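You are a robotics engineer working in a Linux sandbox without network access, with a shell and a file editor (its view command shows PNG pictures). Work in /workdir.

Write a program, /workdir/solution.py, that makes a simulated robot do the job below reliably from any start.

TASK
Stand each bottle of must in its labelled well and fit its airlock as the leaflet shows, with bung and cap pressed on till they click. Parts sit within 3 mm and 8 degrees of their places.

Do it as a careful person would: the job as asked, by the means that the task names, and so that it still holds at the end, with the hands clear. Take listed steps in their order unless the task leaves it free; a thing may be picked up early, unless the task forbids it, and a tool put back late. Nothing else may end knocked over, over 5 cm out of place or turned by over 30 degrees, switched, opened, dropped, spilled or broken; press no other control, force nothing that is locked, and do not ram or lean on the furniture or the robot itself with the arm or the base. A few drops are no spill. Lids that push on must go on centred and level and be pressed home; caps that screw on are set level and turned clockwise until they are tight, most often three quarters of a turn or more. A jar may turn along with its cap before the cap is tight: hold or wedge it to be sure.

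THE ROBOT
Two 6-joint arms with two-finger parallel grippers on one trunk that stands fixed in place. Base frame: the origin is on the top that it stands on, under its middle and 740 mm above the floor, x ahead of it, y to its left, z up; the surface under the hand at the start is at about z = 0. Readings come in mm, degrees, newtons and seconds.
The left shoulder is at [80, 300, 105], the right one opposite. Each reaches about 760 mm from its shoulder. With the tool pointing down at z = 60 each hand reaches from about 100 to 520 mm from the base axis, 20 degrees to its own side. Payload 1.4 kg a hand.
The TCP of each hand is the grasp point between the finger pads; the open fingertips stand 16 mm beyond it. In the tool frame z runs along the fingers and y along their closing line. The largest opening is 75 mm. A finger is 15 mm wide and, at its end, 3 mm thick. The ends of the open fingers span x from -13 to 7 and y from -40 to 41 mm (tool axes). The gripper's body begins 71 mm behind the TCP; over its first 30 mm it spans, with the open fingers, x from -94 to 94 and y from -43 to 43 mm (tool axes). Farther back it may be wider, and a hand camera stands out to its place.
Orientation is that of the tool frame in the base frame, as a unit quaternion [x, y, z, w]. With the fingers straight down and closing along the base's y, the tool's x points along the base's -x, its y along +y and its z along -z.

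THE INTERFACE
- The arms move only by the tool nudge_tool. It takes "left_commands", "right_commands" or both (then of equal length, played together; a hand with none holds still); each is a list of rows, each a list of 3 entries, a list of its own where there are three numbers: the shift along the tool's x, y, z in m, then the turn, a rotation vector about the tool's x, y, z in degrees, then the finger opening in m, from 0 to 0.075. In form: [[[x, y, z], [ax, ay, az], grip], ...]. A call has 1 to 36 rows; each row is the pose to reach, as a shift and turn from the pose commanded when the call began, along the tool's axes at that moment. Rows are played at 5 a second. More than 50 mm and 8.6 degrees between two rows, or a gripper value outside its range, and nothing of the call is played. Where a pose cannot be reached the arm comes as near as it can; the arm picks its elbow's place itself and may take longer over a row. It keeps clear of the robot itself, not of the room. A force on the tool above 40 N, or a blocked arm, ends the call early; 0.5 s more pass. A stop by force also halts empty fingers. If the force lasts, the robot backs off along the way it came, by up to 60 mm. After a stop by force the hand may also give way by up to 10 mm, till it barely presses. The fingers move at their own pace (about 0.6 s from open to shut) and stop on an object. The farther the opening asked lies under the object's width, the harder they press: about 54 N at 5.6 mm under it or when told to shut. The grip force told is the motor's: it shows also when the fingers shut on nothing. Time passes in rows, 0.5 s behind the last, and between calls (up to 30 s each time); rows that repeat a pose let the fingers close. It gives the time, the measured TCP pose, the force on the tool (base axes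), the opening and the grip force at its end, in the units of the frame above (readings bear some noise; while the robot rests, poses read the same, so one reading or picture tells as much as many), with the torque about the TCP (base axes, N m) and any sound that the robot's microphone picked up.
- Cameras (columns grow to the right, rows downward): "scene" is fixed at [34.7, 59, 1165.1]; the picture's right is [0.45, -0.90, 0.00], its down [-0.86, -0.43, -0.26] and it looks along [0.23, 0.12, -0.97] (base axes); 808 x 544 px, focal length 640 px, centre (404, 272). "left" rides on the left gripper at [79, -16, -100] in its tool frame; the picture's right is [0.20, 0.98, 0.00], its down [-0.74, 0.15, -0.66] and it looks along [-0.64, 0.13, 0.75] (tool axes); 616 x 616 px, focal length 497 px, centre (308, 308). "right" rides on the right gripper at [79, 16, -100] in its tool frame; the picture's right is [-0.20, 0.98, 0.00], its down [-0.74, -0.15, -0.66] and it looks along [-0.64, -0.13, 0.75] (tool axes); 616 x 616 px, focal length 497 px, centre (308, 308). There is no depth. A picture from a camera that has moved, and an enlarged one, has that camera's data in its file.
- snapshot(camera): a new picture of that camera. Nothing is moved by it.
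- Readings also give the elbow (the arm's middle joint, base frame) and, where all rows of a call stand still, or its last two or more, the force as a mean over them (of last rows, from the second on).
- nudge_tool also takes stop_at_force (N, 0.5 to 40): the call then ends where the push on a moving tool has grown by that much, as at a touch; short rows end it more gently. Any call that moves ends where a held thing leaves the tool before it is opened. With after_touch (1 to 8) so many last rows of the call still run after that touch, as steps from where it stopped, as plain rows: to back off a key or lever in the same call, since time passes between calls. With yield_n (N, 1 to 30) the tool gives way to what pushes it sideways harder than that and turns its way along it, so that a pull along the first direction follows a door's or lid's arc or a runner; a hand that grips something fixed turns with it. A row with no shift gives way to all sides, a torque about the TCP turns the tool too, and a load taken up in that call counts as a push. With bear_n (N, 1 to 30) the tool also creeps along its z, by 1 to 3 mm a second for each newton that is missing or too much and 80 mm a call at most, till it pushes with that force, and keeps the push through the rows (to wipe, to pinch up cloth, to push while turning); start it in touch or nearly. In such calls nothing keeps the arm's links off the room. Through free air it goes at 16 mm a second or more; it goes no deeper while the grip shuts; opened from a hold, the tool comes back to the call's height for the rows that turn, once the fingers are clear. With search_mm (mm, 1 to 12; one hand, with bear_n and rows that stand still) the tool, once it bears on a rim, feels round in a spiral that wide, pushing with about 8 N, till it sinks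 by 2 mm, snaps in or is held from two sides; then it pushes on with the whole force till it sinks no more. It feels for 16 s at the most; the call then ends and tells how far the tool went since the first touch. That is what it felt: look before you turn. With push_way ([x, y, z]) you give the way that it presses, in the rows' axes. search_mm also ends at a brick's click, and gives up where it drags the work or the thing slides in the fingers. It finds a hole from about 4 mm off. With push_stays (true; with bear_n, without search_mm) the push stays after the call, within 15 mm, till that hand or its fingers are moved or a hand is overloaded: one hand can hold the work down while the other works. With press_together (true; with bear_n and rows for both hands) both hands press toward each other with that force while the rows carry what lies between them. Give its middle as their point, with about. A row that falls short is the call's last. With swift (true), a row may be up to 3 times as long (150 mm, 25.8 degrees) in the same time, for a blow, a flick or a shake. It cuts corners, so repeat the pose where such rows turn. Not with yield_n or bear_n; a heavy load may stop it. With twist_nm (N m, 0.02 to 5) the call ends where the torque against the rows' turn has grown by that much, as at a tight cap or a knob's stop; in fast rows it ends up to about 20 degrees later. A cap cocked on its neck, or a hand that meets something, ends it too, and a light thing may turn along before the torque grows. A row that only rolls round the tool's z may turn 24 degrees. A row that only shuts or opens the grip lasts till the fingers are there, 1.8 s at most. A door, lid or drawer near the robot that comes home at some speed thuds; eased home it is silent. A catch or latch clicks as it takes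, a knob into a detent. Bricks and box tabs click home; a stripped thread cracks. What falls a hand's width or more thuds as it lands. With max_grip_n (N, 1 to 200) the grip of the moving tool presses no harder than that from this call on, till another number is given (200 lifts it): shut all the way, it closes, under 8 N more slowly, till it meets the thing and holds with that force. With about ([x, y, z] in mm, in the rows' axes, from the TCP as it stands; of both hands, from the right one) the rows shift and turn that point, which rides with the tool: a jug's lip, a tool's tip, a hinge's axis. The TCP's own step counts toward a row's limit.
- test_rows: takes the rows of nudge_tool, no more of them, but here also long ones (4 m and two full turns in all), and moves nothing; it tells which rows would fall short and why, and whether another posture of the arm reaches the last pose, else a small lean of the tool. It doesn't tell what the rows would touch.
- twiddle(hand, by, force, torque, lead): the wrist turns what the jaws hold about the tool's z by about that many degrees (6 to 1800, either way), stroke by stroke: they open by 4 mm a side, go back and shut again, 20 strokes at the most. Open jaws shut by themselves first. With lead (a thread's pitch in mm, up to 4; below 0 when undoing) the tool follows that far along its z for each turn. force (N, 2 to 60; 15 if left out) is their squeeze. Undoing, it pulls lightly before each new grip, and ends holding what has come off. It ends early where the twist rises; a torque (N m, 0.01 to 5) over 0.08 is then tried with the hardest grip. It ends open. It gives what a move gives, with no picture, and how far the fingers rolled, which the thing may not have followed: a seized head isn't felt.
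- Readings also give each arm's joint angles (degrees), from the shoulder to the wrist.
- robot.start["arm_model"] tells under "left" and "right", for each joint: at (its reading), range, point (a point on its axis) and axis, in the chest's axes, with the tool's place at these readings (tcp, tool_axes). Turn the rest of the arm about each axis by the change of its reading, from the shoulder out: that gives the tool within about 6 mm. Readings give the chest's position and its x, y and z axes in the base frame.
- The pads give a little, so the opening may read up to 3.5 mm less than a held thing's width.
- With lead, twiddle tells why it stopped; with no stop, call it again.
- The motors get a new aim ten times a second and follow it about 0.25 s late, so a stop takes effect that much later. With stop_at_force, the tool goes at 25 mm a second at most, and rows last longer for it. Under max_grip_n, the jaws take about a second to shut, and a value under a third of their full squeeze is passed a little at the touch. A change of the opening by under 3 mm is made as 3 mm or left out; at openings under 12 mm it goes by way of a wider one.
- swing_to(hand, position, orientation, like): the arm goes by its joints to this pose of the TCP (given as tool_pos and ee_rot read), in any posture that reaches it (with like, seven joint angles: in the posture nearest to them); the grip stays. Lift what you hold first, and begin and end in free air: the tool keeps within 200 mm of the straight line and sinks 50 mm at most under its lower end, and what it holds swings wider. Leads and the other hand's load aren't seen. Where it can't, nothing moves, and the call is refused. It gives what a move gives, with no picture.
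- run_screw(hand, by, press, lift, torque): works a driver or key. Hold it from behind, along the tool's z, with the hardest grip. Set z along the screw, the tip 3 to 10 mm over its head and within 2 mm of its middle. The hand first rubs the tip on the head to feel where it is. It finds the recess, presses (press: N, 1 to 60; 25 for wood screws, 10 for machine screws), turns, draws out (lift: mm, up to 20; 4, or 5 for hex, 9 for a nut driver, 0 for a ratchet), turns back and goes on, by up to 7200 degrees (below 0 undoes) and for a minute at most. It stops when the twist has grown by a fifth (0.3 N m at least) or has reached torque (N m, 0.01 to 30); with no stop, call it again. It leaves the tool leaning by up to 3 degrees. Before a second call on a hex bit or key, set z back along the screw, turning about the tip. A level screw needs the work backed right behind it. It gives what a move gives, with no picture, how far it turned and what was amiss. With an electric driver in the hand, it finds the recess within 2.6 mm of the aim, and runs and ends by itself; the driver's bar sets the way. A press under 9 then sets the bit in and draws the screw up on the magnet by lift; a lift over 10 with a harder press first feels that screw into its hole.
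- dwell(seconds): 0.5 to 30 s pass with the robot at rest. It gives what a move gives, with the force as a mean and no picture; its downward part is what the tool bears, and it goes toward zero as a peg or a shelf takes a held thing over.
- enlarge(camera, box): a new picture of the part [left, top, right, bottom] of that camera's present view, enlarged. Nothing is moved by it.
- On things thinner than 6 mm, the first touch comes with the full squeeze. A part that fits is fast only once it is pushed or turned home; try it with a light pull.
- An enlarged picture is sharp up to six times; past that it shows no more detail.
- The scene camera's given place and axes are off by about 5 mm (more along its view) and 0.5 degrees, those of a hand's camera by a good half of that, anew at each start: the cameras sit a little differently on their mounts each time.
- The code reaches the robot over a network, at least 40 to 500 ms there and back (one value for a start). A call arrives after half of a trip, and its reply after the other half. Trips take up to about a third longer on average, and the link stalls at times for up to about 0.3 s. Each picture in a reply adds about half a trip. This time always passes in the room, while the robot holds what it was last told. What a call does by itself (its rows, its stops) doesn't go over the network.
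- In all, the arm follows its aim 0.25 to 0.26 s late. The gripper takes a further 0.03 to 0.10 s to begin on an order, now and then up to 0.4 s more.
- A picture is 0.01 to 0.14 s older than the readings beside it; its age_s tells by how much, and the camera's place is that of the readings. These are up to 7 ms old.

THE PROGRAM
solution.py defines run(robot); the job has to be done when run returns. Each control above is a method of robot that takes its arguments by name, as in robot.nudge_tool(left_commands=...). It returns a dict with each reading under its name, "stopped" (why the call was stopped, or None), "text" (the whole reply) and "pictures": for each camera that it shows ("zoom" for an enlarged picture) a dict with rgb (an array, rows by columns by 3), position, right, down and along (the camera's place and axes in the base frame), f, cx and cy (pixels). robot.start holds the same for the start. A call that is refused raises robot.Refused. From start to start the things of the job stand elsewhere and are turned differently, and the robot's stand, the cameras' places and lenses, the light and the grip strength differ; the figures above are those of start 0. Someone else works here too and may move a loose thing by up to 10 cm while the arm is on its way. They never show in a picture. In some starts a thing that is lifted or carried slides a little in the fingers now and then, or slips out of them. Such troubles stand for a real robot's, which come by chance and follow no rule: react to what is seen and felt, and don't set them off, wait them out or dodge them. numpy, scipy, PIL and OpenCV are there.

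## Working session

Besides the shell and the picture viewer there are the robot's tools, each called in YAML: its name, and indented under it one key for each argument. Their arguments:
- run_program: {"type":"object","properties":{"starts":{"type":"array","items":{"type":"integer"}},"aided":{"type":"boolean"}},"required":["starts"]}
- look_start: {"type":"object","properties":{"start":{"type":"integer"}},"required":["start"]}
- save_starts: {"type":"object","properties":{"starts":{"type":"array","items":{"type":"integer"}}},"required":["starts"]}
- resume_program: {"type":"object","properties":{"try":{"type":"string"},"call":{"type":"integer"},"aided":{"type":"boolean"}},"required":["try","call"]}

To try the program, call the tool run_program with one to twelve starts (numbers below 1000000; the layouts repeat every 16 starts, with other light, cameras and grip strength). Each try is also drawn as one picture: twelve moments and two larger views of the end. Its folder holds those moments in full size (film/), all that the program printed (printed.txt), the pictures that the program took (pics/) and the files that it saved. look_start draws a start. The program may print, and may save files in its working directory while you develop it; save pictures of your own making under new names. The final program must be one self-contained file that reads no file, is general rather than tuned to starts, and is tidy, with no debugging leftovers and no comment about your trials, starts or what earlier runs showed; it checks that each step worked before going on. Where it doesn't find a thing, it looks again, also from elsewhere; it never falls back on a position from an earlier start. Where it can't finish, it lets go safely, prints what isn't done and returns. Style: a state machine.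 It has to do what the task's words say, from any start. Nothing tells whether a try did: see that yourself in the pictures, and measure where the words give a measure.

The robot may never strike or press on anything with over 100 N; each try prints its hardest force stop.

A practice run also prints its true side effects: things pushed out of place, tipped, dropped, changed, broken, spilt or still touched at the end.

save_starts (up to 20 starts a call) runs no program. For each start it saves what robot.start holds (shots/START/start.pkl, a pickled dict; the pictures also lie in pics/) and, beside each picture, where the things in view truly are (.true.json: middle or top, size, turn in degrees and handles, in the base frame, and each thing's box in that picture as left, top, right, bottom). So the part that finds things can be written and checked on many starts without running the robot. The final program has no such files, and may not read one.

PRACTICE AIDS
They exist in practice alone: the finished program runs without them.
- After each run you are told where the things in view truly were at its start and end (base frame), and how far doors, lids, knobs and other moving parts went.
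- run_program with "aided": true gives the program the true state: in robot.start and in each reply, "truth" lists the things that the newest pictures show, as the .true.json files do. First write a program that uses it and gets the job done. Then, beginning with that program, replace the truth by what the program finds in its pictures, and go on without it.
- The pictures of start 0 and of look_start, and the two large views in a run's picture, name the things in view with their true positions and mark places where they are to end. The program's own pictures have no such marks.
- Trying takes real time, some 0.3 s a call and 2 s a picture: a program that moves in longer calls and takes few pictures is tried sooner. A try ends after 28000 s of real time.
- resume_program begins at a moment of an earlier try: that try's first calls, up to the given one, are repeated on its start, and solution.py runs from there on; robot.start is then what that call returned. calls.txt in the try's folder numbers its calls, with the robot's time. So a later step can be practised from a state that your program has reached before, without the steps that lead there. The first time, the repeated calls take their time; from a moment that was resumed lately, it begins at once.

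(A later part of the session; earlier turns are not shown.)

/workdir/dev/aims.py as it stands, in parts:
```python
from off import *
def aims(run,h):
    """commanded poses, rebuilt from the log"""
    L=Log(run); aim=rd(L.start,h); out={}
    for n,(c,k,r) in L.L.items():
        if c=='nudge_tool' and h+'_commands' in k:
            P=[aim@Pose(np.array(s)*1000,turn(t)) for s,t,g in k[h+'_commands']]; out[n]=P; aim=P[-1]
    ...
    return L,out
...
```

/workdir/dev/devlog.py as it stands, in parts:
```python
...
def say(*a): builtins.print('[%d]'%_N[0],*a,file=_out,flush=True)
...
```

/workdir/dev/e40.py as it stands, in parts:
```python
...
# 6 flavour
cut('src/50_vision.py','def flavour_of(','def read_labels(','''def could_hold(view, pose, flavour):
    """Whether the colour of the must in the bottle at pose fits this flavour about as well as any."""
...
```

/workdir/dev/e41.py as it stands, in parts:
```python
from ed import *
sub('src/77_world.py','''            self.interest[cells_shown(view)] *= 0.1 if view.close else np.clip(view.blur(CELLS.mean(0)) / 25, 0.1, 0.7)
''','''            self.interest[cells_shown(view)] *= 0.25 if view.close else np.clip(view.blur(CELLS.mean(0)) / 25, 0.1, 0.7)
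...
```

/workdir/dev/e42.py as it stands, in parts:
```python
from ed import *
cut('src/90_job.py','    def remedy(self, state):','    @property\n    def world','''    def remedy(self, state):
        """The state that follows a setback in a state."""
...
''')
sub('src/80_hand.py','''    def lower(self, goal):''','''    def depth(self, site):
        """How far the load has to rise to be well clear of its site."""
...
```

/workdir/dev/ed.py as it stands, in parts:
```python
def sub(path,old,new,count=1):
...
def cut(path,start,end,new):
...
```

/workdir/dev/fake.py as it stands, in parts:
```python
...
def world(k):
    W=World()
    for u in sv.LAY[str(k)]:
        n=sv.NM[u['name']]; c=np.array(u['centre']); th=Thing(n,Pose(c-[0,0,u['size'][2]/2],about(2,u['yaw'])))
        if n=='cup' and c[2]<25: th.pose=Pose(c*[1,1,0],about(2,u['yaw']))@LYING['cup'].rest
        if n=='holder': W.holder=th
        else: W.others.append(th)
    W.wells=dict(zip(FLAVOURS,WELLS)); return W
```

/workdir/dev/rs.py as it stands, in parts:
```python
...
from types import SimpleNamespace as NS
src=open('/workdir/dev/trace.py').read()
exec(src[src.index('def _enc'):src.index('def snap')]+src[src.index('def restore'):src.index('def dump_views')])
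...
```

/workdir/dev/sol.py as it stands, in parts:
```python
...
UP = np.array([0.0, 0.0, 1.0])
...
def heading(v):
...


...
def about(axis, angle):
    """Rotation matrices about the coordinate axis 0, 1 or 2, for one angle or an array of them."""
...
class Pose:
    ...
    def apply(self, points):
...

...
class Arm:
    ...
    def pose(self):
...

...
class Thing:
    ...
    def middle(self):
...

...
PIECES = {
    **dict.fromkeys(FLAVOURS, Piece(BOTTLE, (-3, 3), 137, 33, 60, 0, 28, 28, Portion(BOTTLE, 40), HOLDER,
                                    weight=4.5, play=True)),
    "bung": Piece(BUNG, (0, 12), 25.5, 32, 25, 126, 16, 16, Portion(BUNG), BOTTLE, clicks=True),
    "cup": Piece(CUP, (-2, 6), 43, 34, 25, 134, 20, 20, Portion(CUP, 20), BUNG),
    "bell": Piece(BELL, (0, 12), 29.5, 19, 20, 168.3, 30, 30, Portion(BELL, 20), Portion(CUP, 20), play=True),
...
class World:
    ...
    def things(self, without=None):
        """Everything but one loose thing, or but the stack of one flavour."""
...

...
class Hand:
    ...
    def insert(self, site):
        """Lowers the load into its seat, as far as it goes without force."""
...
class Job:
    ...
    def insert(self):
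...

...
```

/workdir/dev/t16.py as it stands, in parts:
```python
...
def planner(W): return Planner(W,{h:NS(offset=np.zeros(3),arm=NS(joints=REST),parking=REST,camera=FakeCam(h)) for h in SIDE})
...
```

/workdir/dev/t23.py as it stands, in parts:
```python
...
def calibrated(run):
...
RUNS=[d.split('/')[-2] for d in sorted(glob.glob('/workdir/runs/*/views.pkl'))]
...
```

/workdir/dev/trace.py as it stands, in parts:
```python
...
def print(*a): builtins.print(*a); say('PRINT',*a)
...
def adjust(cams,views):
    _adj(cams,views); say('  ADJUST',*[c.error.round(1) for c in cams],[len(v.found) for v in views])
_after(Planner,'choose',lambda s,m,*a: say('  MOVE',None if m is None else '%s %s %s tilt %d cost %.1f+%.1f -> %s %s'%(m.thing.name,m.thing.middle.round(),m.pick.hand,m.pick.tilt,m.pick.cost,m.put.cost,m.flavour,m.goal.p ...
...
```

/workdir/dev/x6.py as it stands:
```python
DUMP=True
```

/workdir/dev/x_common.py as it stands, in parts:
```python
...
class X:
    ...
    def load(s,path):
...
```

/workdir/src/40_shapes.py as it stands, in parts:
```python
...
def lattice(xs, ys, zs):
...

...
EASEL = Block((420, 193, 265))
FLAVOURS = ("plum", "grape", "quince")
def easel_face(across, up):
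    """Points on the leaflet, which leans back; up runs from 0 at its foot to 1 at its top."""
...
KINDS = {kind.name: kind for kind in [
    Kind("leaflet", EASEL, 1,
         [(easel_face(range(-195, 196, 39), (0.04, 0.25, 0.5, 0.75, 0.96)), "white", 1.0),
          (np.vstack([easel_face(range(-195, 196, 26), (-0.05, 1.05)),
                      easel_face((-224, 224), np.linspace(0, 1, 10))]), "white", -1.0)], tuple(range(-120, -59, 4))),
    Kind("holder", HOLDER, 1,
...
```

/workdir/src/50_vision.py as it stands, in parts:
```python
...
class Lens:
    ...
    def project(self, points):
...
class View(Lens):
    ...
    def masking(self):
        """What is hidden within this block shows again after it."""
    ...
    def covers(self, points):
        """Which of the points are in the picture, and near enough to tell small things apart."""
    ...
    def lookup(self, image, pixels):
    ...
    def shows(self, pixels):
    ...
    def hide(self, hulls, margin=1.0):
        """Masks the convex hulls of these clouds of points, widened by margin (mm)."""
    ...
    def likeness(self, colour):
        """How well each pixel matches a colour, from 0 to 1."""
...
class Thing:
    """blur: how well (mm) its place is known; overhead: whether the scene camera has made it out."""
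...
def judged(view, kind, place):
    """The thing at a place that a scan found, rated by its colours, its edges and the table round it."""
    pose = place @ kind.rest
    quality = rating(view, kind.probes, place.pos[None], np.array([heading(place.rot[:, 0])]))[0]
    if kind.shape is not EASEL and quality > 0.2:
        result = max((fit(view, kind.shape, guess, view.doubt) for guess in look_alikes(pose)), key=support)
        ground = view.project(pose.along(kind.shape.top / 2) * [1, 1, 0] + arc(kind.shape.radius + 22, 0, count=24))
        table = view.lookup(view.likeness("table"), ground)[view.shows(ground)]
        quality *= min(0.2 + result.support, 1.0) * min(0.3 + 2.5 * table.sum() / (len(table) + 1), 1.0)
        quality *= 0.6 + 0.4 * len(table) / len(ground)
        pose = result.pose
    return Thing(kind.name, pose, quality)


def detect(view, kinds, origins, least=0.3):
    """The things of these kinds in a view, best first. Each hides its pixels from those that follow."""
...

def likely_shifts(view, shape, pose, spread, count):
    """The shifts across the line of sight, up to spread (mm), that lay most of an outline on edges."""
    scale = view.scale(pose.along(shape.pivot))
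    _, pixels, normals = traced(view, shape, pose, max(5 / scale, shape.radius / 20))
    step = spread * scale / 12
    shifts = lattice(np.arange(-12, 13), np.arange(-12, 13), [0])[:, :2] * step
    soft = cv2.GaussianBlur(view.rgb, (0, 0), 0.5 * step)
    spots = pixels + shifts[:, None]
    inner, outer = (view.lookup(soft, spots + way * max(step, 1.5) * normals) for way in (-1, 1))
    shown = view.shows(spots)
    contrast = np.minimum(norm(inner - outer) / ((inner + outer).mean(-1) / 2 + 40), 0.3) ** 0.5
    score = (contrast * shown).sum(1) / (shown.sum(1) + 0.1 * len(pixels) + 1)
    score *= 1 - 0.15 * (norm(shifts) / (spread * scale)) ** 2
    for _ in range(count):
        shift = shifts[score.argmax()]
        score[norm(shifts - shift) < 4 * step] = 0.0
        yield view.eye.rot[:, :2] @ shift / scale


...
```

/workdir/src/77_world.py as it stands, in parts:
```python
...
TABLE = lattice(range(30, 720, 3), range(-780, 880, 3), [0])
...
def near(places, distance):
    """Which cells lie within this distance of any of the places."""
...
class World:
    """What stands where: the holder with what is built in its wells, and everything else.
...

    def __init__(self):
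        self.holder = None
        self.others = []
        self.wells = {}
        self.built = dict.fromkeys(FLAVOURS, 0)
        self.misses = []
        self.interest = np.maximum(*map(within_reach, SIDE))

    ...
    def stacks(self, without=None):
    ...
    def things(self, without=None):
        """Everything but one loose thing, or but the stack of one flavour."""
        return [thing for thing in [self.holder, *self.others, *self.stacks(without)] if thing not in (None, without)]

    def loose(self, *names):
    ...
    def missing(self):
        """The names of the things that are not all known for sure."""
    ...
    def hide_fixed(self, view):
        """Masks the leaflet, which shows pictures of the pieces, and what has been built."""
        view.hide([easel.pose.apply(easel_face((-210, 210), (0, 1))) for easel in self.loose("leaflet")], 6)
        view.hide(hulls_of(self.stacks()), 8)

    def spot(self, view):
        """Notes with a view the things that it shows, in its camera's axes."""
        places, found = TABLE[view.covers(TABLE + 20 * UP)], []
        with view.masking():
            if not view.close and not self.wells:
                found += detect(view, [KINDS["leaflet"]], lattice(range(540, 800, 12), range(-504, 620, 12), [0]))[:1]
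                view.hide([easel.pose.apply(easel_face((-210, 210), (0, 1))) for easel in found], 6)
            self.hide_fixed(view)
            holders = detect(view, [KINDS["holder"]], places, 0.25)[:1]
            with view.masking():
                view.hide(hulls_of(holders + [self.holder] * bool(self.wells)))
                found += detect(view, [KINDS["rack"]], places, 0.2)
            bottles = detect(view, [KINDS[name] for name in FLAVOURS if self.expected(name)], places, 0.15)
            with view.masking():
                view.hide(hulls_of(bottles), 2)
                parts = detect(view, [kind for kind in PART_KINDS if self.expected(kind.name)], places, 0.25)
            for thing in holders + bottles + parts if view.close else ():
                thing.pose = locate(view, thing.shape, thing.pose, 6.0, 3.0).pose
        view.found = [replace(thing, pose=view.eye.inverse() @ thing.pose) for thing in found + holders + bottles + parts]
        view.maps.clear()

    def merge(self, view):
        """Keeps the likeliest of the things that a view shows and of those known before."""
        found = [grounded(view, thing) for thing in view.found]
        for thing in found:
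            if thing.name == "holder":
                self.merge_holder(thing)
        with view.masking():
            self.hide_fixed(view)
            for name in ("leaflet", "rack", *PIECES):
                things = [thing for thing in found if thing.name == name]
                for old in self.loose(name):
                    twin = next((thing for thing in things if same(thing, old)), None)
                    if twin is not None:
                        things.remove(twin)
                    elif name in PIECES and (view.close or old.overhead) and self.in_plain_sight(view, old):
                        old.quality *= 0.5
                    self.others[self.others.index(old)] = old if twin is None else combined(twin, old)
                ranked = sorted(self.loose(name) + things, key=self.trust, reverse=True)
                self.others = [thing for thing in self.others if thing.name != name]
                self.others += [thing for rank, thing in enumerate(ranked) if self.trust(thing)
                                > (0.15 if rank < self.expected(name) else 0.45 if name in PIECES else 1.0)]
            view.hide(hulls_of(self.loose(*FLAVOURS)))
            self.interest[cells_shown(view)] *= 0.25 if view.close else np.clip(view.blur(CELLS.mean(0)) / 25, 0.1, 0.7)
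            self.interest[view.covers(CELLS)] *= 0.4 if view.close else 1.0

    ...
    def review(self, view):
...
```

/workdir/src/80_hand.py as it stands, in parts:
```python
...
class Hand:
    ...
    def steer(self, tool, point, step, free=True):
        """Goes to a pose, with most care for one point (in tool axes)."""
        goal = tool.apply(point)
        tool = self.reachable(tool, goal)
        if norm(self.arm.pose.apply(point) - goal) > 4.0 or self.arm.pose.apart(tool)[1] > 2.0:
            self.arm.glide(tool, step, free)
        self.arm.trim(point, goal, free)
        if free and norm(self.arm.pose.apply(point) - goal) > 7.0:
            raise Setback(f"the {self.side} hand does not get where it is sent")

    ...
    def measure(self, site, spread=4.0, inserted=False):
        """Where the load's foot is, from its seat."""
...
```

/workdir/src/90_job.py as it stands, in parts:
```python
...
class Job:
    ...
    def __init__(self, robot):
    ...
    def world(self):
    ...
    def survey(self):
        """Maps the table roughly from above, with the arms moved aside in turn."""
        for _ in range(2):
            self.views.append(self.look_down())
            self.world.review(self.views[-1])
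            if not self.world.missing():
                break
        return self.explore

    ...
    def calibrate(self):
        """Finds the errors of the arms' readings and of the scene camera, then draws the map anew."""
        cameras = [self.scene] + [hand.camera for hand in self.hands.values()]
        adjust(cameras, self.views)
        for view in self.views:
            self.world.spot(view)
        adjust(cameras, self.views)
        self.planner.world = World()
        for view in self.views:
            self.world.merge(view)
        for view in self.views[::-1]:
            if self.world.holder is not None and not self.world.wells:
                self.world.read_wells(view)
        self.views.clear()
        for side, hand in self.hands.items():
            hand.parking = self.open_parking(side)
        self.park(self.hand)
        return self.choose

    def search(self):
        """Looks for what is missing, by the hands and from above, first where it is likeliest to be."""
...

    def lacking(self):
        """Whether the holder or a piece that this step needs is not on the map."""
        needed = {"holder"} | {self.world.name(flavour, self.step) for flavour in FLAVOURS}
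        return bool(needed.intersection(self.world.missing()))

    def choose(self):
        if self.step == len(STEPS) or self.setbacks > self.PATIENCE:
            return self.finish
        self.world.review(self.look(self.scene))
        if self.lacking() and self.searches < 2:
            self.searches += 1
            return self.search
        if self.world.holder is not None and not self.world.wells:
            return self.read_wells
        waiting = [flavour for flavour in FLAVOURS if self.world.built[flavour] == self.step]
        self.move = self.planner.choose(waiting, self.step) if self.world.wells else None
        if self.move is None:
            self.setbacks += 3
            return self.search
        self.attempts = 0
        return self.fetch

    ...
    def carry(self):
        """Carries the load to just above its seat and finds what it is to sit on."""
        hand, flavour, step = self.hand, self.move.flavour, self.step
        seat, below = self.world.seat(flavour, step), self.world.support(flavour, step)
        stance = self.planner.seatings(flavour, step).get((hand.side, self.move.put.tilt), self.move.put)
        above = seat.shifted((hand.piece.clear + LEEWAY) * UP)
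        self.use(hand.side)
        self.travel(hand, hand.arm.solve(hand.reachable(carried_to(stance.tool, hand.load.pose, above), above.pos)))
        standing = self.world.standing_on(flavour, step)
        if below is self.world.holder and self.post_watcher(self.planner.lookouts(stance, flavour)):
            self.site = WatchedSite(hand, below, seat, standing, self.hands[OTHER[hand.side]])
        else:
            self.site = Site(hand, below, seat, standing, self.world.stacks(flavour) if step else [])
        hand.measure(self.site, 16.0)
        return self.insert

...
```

```bash
cd /workdir && export OMP_NUM_THREADS=1 OPENBLAS_NUM_THREADS=1 && cat v/a.txt | tail -n 3; cat > dev/t50.py <<'E'
import pickle,numpy as np,sys; sys.path.insert(0,'/workdir/dev'); import sv
np.set_printoptions(precision=2,suppress=True,linewidth=170)
R={**pickle.load(open('/workdir/v/leaf0.pkl','rb')),**pickle.load(open('/workdir/v/leaf1.pkl','rb'))}
for run,(places,S,close,truth) in sorted(R.items()):
    k=int(run.split('start')[1])%16; l=[(u['centre'],u['yaw']) for u in sv.LAY[str(k)] if u['name']=='leaflet']; truth=l[0] if l else truth
    close=np.array(close); o=[]
    for name,sel in (('scene1',np.arange(len(close))==0),('scene',~close),('all',close|True)):
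        T=S[sel].sum(0)
        sc=(T[0,1]-T[0,2])/(T[0,0]+10)-(T[1,1]+2)/(T[1,0]+5)
        b=sc.argmax(); o.append('%s %s %.2f n%d'%(name,(places[b]-([*truth[0][:2],truth[1]] if truth else 0)).round(),sc[b],T[0,0,b]))
    print(run,bool(truth),*o,sep=' | ')
E
python3 dev/t50.py
```

```text
041_start69 1.1688621044158936
041_start73 1.0159883499145508
041_start79 1.0315566062927246
033_start35 | True | scene1 [19. 34. -5.] 0.31 n55 | scene [19. 34. -5.] 0.36 n110 | all [  4. -11.   0.] 0.51 n184
034_start50 | False | scene1 [695.  90. -90.] 0.57 n48 | scene [695.  90. -90.] 0.65 n96 | all [695.  90. -90.] 0.63 n204
034_start52 | True | scene1 [13.  3.  3.] 0.27 n55 | scene [13.  3.  3.] 0.34 n110 | all [13.  3. -2.] 0.51 n180
034_start59 | True | scene1 [ 3. -4.  2.] 0.42 n55 | scene [ 3. -4. -3.] 0.47 n105 | all [ 3. -4. -3.] 0.54 n183
034_start61 | True | scene1 [9. 5. 0.] 0.44 n50 | scene [9. 5. 0.] 0.49 n94 | all [9. 5. 0.] 0.53 n153
038_start48 | True | scene1 [11.  7. -1.] 0.34 n31 | scene [11.  7. -1.] 0.47 n81 | all [11.  7. -1.] 0.61 n198
038_start51 | True | scene1 [  4. -11.   0.] 0.42 n55 | scene [  4. -11.   0.] 0.50 n110 | all [  4. -11.   0.] 0.60 n200
038_start55 | True | scene1 [  2. -10.  -1.] 0.54 n55 | scene [  2. -10.  -1.] 0.61 n110 | all [  2. -10.  -1.] 0.60 n212
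038_start56 | True | scene1 [ 8. -1.  2.] 0.67 n45 | scene [ 8. -1.  2.] 0.75 n84 | all [ 8. -1.  2.] 0.72 n202
038_start57 | True | scene1 [ 5.  1. -2.] 0.47 n55 | scene [ 5.  1. -2.] 0.52 n109 | all [5. 1. 3.] 0.55 n190
038_start63 | True | scene1 [7. 5. 0.] 0.55 n54 | scene [7. 5. 0.] 0.63 n108 | all [7. 5. 5.] 0.70 n187
041_start64 | True | scene1 [-34. 382.  19.] 0.13 n36 | scene [-19. 382.  19.] 0.23 n62 | all [11. -8.  4.] 0.63 n88
041_start69 | True | scene1 [10.  0.  2.] 0.58 n55 | scene [10.  0.  2.] 0.63 n96 | all [10.  0.  2.] 0.65 n246
041_start72 | True | scene1 [ 8. -1.  2.] 0.59 n55 | scene [ 8. -1.  2.] 0.66 n110 | all [ 8. -1.  2.] 0.67 n212
041_start73 | True | scene1 [5. 1. 8.] 0.14 n47 | scene [5. 1. 3.] 0.25 n101 | all [ 5.  1. -2.] 0.45 n201
041_start77 | True | scene1 [9. 5. 0.] 0.46 n55 | scene [9. 5. 0.] 0.49 n107 | all [9. 5. 0.] 0.56 n182
041_start79 | True | scene1 [7. 5. 0.] 0.64 n55 | scene [7. 5. 0.] 0.71 n110 | all [7. 5. 0.] 0.71 n147
```

```bash
cd /workdir && export OMP_NUM_THREADS=1 OPENBLAS_NUM_THREADS=1 && python3 - <<'E'
import sys; sys.path.insert(0,'dev')
from ed import *
sub('src/40_shapes.py','''easel_face((-224, 224), np.linspace(0, 1, 10))]), "white", -1.0)], tuple(range(-120, -59, 4))),''','''easel_face((-224, 224), np.linspace(0, 1, 10))]), "white", -1.0)]),''')
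sub('src/50_vision.py','if kind.shape is not EASEL and quality > 0.2:','if quality > 0.2:')
sub('src/50_vision.py','''def likely_shifts(''','''def find_leaflet(views):
    """The leaflet, from all views together: white and not the table on its face, and not white round it."""
    places = lattice(range(545, 790, 15), range(-510, 620, 15), range(-110, -69, 5))
    origins, turns = places * [1, 1, 0], about(2, places[:, 2])
    totals = np.zeros((2, 3, len(places)))
    for view in views:
        for total, (points, colour, _) in zip(totals, KINDS["leaflet"].probes):
            pixels = view.project(origins[:, None] + points @ turns.swapaxes(1, 2))
            shown = view.shows(pixels)
            total += [shown.sum(1)] + [(view.lookup(view.likeness(name), pixels) * shown).sum(1) for name in (colour, "table")]
        view.maps.clear()
    (count, white, table), (count_round, white_round, _) = totals
    score = (white - table) / (count + 10) - (white_round + 2) / (count_round + 5)
    best = score.argmax()
    return Thing("leaflet", Pose(origins[best], turns[best])) if score[best] > 0.1 else None


def likely_shifts(''')
sub('src/77_world.py','''    def __init__(self):
        self.holder = None
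''','''    def __init__(self, leaflet=None):
        self.leaflet, self.holder = leaflet, None
''')
sub('src/77_world.py','''        return [thing for thing in [self.holder, *self.others, *self.stacks(without)] if thing not in (None, without)]''','''        return [thing for thing in [self.leaflet, self.holder, *self.others, *self.stacks(without)]
                if thing not in (None, without)]''')
sub('src/77_world.py','''        view.hide([easel.pose.apply(easel_face((-210, 210), (0, 1))) for easel in self.loose("leaflet")], 6)
''','''        if self.leaflet is not None:
            view.hide([self.leaflet.pose.apply(easel_face((-210, 210), (0, 1)))], 6)
''')
cut('src/77_world.py','        places, found = TABLE','            self.hide_fixed(view)','''        places = TABLE[view.covers(TABLE + 20 * UP)]
        with view.masking():
''')
sub('src/77_world.py','found += detect(view, [KINDS["rack"]]','racks = detect(view, [KINDS["rack"]]')
sub('src/77_world.py','for thing in found + holders','for thing in racks + holders')
sub('src/77_world.py','for name in ("leaflet", "rack", *PIECES):','for name in ("rack", *PIECES):')
sub('src/90_job.py','''            self.world.review(self.views[-1])
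''','''            self.world.leaflet = find_leaflet(self.views)
            self.world.review(self.views[-1])
''')
sub('src/90_job.py','''        adjust(cameras, self.views)
        for view in self.views:
            self.world.spot(view)
        adjust(cameras, self.views)
        self.planner.world = World()
''','''        adjust(cameras, self.views)
        self.planner.world = World(find_leaflet(self.views))
        for view in self.views:
            self.world.spot(view)
        adjust(cameras, self.views)
''')
sub('src/90_job.py','''    def lacking(self):
        """Whether the holder or a piece that this step needs is not on the map."""
        needed = {"holder"} | {self.world.name(flavour, self.step) for flavour in FLAVOURS}
        return bool(needed.intersection(self.world.missing()))
''','''    def needed(self):
        return {self.world.name(flavour, self.step) for flavour in FLAVOURS}

    def lacking(self):
        """Whether the holder or a piece that this step needs is not on the map."""
        return any(name in {"holder", *self.needed()} for name in self.world.missing())
''')
sub('src/90_job.py','''            self.setbacks += 3
''','''            self.world.interest[near([thing.middle for thing in self.world.loose(*self.needed())], 130)] += 3.0
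            self.setbacks += 3
''')
sub('dev/trace.py',"say('  ADJUST'","say('  ADJUST',JOB[0].world.leaflet and JOB[0].world.leaflet.pose.pos")
sub('dev/fake.py',"        else: W.others.append(th)","        elif n=='leaflet': W.leaflet=th\n        else: W.others.append(th)")
E
python3 dev/build.py devlog.py trace.py x6.py; awk -F'[][]' '$2>=722 && $2<=775' runs/041_start79/dev.txt | grep -v "    fit" | cut -c1-150; grep -h "MOVE" runs/041_start79/dev.txt | cut -c1-120 | awk -F'[][]' '$2>=500 && $2<=775'
```

```text
[722] STATE verify t=1244
[723]   INSPECT bell [ 0.   -1.15  0.12]  ang 0.2 True
[723] STATE choose t=1244
[730]   map +  - bell(309,-22) missing []
[730]   MOVE bell [144.  19.  17.] right tilt 49 cost 1.4+3.0 -> grape [208. 210. 178.]
[730] STATE fetch t=1244
[733]   FOUND bell [-2.2  2.  -1.5] lean [ 0.5 -0.1] blur 3.1
[736]     trim [ 0.1  0.1 -0.4]
[738]     trim [ 0.  -0.   0.2]
[741]   shut 18.2 16.0 lever [ 0.27  0.   12.57]
[743] STATE carry t=1276
[745]   measure [-5.61 -6.53 49.82] opening 18.2
[745] STATE insert t=1283
[747]     trim [-0.3 -0.4 -0. ]
[748]   measure [-4.88 -8.06 42.85] opening 18.2
[752]     trim [ 0.6 -0.4 -8.8]
[752] PRINT Setback in insert: the right hand does not get where it is sent
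[752] STATE lift_clear t=1295
[762]   map +  - bell(144,18) missing ['bell']
[762] STATE carry t=1300
[764]   measure [-10.14 -13.16  44.39] opening 18.2
[764] STATE insert t=1303
[768]     trim [-0.6 -1.1 -3.6]
[769]   measure [-0.16 -1.44 34.5 ] opening 18.2
[772]     trim [-0.1  0.3  2.3]
[773]   measure [ 0.25  0.19 35.64] opening 18.2
[534]   MOVE cup [417.  53.  32.] right tilt 49 cost 1.8+2.0 -> grape [208. 210. 144.]
[590]   MOVE cup [444. 158.  17.] right tilt 133 cost 0.6+1.7 -> None [ 250. -152.   17.]
[629]   MOVE cup [ 252. -117.   17.] right tilt 91 cost 0.4+6.0 -> quince [213. 114. 144.]
[678]   MOVE bell [310. -22.  17.] left tilt 35 cost 0.3+7.5 -> plum [204. 306. 178.]
[730]   MOVE bell [144.  19.  17.] right tilt 49 cost 1.4+3.0 -> grape [208. 210. 178.]
```

```bash
cd /workdir && export OMP_NUM_THREADS=1 OPENBLAS_NUM_THREADS=1 && cat dev/t42.py; python3 dev/t42.py 041_start79 right 744 746 747 749 750 751 752 765 766 767 768 | cut -c1-220;  awk -F'[][]' '$2>=743 && $2<=769' runs/041_start79/dev.txt | grep "    fit" | cut -c1-150; awk -F'[][]' '$2>=590 && $2<=632' runs/041_start79/dev.txt | grep -v trim | cut -c1-150
```

```text
from aims import *
run,h=sys.argv[1:3]
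L,A=aims(run,h)
for n in map(int,sys.argv[3:]):
    if n not in A: continue
    r=L.L[n][2]; q=inverse(h,A[n][-1].pos,A[n][-1].rot); rq=np.delete(r[h+'_joint angles'],2)
    print(n,len(A[n]),'read',r[h+'_tool_pos'],rq,'aim-read',(q-rq).round(1),'F',r[h+'_contact_force'],'op',r[h+'_opening'],'other',np.delete(r[OTHER[h]+'_joint angles'],2))
744 30 read [215.7, 183.9, 259.7] [70.7 28.4 46.6 59.2 85.4 -0.3] aim-read [-0.   0.1  0.6 -0.6 -0.1  0.1] F [0.7, -0.5, -0.8] op 18.2 other [ -4.3 -45.3 110.5 -41.2  80.3  11.9]
746 7 read [221.8, 191.5, 249.0] [69.6 32.  42.9 60.6 83.3  0.5] aim-read [-0.1 -0.4  1.3 -1.  -0.2 -0. ] F [-0.3, -0.1, 0.3] op 18.2 other [ -4.3 -45.3 110.5 -41.2  80.3  11.9]
747 5 read [221.8, 190.4, 248.5] [69.6 32.  42.9 60.9 83.5  0.5] aim-read [-0.1 -0.2  0.9 -0.9 -0.2  0. ] F [-1.7, -5.9, -4.5] op 18.2 other [ -4.3 -45.3 110.5 -41.2  80.3  11.9]
749 6 read [225.8, 198.7, 240.1] [69.9 32.  45.7 57.1 84.6 -0.5] aim-read [ 0.  -0.7  1.  -1.  -0.1  0.1] F [1.6, 2.2, 2.6] op 18.2 other [ -4.3 -45.3 110.5 -41.2  80.3  11.9]
750 5 read [226.2, 198.3, 237.8] [69.9 31.9 46.1 57.1 84.5 -0.5] aim-read [-0.  -0.7  0.7 -1.1 -0.1  0.1] F [1.1, 2.8, 2.0] op 18.2 other [ -4.3 -45.3 110.5 -41.2  80.3  11.9]
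751 5 read [226.8, 200.0, 240.7] [69.8 31.8 46.1 56.3 84.4 -0.5] aim-read [ 0.  -0.7  0.5 -0.1 -0.1 -0. ] F [1.1, 1.1, -1.1] op 18.2 other [ -4.3 -45.3 110.5 -41.2  80.3  11.9]
752 5 read [226.5, 198.0, 234.6] [69.8 31.8 47.1 56.5 84.3 -0.5] aim-read [-0.  -1.   0.1 -0.5 -0.1  0.1] F [1.5, 2.1, 2.9] op 18.2 other [ -4.3 -45.3 110.5 -41.2  80.3  11.9]
765 7 read [225.0, 196.8, 245.8] [69.9 31.5 45.2 57.6 84.3 -0.5] aim-read [ 0.  -0.7  1.4 -1.   0.2  0. ] F [0.4, 0.8, 1.1] op 18.2 other [ -4.3 -45.3 110.5 -41.2  80.3  11.9]
766 5 read [225.4, 198.5, 246.8] [69.9 31.5 45.2 57.2 84.3 -0.5] aim-read [ 0.  -0.4  0.9 -0.4  0.1 -0. ] F [0.8, 1.1, 2.5] op 18.2 other [ -4.3 -45.3 110.5 -41.2  80.3  11.9]
767 5 read [225.4, 198.2, 245.3] [69.9 31.5 45.4 57.2 84.3 -0.6] aim-read [ 0.  -0.4  0.7 -0.4  0.   0.1] F [1.6, 3.5, 2.1] op 18.2 other [ -4.3 -45.3 110.5 -41.2  80.3  11.9]
768 5 read [224.7, 197.0, 240.1] [69.9 31.5 46.3 57.2 84.3 -0.6] aim-read [ 0.  -0.5  0.1 -0.6  0.1  0. ] F [0.6, -1.3, -1.4] op 18.2 other [ -4.3 -45.3 110.5 -41.2  80.3  11.9]
[743]     fit BELL s1.00 v0.72 at [142.5  20.1  61. ] lean [0.6 0.2] moved 0.5 0.1
[745]     fit BELL s1.00 v0.72 at [208.9 208.9 250.4] lean [-0.3 -0.4] moved 0.1 0.1
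[745]     fit ~CUP s0.57 v0.79 at [213.1 215.4 191.5] lean [2.  0.2] moved 9.1 2.0
[748]     fit BELL s0.98 v0.72 at [214.4 215.2 238.3] lean [2.1 0.6] moved 0.0 0.1
[748]     fit ~CUP s0.93 v0.83 at [218.6 223.3 186.7] lean [ 0.2 -0.4] moved 10.8 1.9
[764]     fit BELL s0.99 v0.72 at [208.1 209.9 240.3] lean [0.2 0.3] moved 0.0 0.1
[764]     fit ~CUP s0.87 v0.84 at [218.1 223.3 187.1] lean [ 0.2 -0.5] moved 16.7 0.6
[769]     fit BELL s0.99 v0.72 at [217.7 221.9 230.4] lean [0.4 0.1] moved 0.0 0.0
[769]     fit ~CUP s0.90 v0.82 at [217.7 223.6 187.1] lean [ 0.1 -0.6] moved 0.5 0.1
[590]   map +  - cup(416,52) missing []
[590]   MOVE cup [444. 158.  17.] right tilt 133 cost 0.6+1.7 -> None [ 250. -152.   17.]
[590] STATE fetch t=1028
[592]     fit CUP s0.86 v1.00 at [442.5 159.   15.6] lean [25.  51.6] moved 2.6 0.0
[592]     fit CUP s0.60 v1.00 at [447.4 169.1  15.6] lean [-24.9 -51.6] moved 2.6 0.5
[592]   FOUND cup [-1.5  1.4 -1.6] lean [25.  51.6] blur 3.3
[597]     fit CUP s0.91 v1.00 at [442.9 157.5  16.4] lean [25.  51.6] moved 1.7 0.4
[600]     fit CUP s0.91 v1.00 at [441.5 158.6  16.5] lean [25.  51.6] moved 1.8 0.1
[604]     fit CUP s0.91 v0.97 at [442.5 157.8  16.5] lean [25.1 51.5] moved 1.3 0.1
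[606]   shut 32.7 22.1 lever [-0.84 -0.    6.57]
[608]     fit CUP s0.87 v0.75 at [441.1 155.5  55.8] lean [24.8 51.7] moved 0.5 0.5
[608] STATE lay_down t=1063
[610]     fit CUP s0.85 v0.75 at [ 249.4 -120.4   65. ] lean [-0.3 57.3] moved 0.1 0.2
[622] STATE choose t=1092
[629]   map + cup~(252,-117)1.00 - cup(443,157) missing []
[629]   MOVE cup [ 252. -117.   17.] right tilt 91 cost 0.4+6.0 -> quince [213. 114. 144.]
[629] STATE fetch t=1092
[631]     fit CUP s0.75 v1.00 at [ 251.5 -118.5   16.5] lean [-0.2 57.3] moved 1.6 1.6
[631]     fit CUP s0.58 v1.00 at [ 251.5 -106.8   16. ] lean [  0.3 -57.3] moved 2.3 0.3
[631]   FOUND cup [-0.8 -1.1 -0.7] lean [-0.2 57.3] blur 2.0
```

```bash
cd /workdir && export OMP_NUM_THREADS=1 OPENBLAS_NUM_THREADS=1 && python3 - <<'E'
import sys; sys.path.insert(0,'dev')
from ed import *
sub('src/80_hand.py','- goal) > 7.0:','- goal) > 10.0:')
sub('src/90_job.py','hand.measure(self.site, 16.0)','hand.measure(self.site, 22.0)')
E
python3 dev/build.py devlog.py trace.py x6.py; cat > dev/t51.py <<'E'
from t23 import *
for run in RUNS[-6:-4]:
    cams,V,st=calibrated(run); W=World(find_leaflet(V)); print(W.leaflet.pose.pos,heading(W.leaflet.pose.rot[:,0]))
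    for v in V: W.review(v)
    print([(t.name,t.middle[:2].round().tolist(),round(float(t.quality),2)) for t in W.things()],W.missing())
E
python3 dev/t51.py; grep -h "INSPECT [bc]" runs/041_start*/dev.txt | python3 -c "
import sys,re,numpy as np
D={}
for l in sys.stdin:
    m=re.search(r'INSPECT (\w+) \[(.*?)\].*ang ([\d.]+)',l); v=np.array(m.group(2).split(),float); D.setdefault(m.group(1),[]).append([np.hypot(*v[:2]),v[2],float(m.group(3))])
for k,v in D.items(): v=np.array(v); print(k,len(v),v.mean(0).round(2),v.std(0).round(2),abs(v).max(0).round(1))
"
```

```text
[680. 225.  -0.] -90.0
[('leaflet', [680.0, 225.0], 1.0), ('holder', [297.0, 241.0], 0.87), ('rack', [453.0, -239.0], 0.79), ('plum', [371.0, -9.0], 0.75), ('grape', [481.0, 426.0], 0.52), ('quince', [312.0, 498.0], 0.79), ('bung', [412.0, 466.0], 0.94), ('bung', [471.0, 217.0], 0.94), ('bung', [155.0, 448.0], 0.91), ('cup', [326.0, -252.0], 0.92), ('cup', [171.0, -84.0], 0.67), ('cup', [542.0, -230.0], 0.66), ('bell', [217.0, 55.0], 0.95), ('bell', [528.0, -178.0], 0.95), ('bell', [394.0, -213.0], 0.95), ('cap', [260.0, -76.0], 0.95), ('cap', [603.0, -42.0], 0.95), ('cap', [265.0, -423.0], 0.95)] []
[ 620. -105.   -0.] -90.0
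[('leaflet', [620.0, -105.0], 1.0), ('holder', [251.0, -53.0], 0.9), ('rack', [442.0, -329.0], 0.76), ('plum', [212.0, 289.0], 0.5), ('grape', [449.0, 400.0], 0.81), ('quince', [201.0, 110.0], 0.58), ('bung', [408.0, 197.0], 0.94), ('bung', [404.0, 124.0], 0.94), ('bung', [321.0, 131.0], 0.86), ('cup', [239.0, -292.0], 0.75), ('cup', [152.0, -275.0], 0.61), ('cup', [241.0, -269.0], 0.22), ('bell', [545.0, -447.0], 0.95), ('bell', [320.0, -235.0], 0.95), ('bell', [278.0, -184.0], 0.95), ('cap', [353.0, -360.0], 0.95), ('cap', [286.0, -537.0], 0.83), ('cap', [306.0, -454.0], 0.82)] ['cup']
bung 15 [ 0.22 -0.06  0.79] [0.21 0.29 0.21] [0.9 1.  1.1]
cup 15 [ 0.66 -0.01  1.19] [0.37 0.31 0.32] [1.6 0.8 1.6]
bell 15 [0.57 0.2  0.19] [0.33 0.13 0.07] [1.2 0.4 0.3]
cap 15 [ 0.29 -0.16  0.45] [0.13 0.15 0.28] [0.7 0.4 1.3]
```

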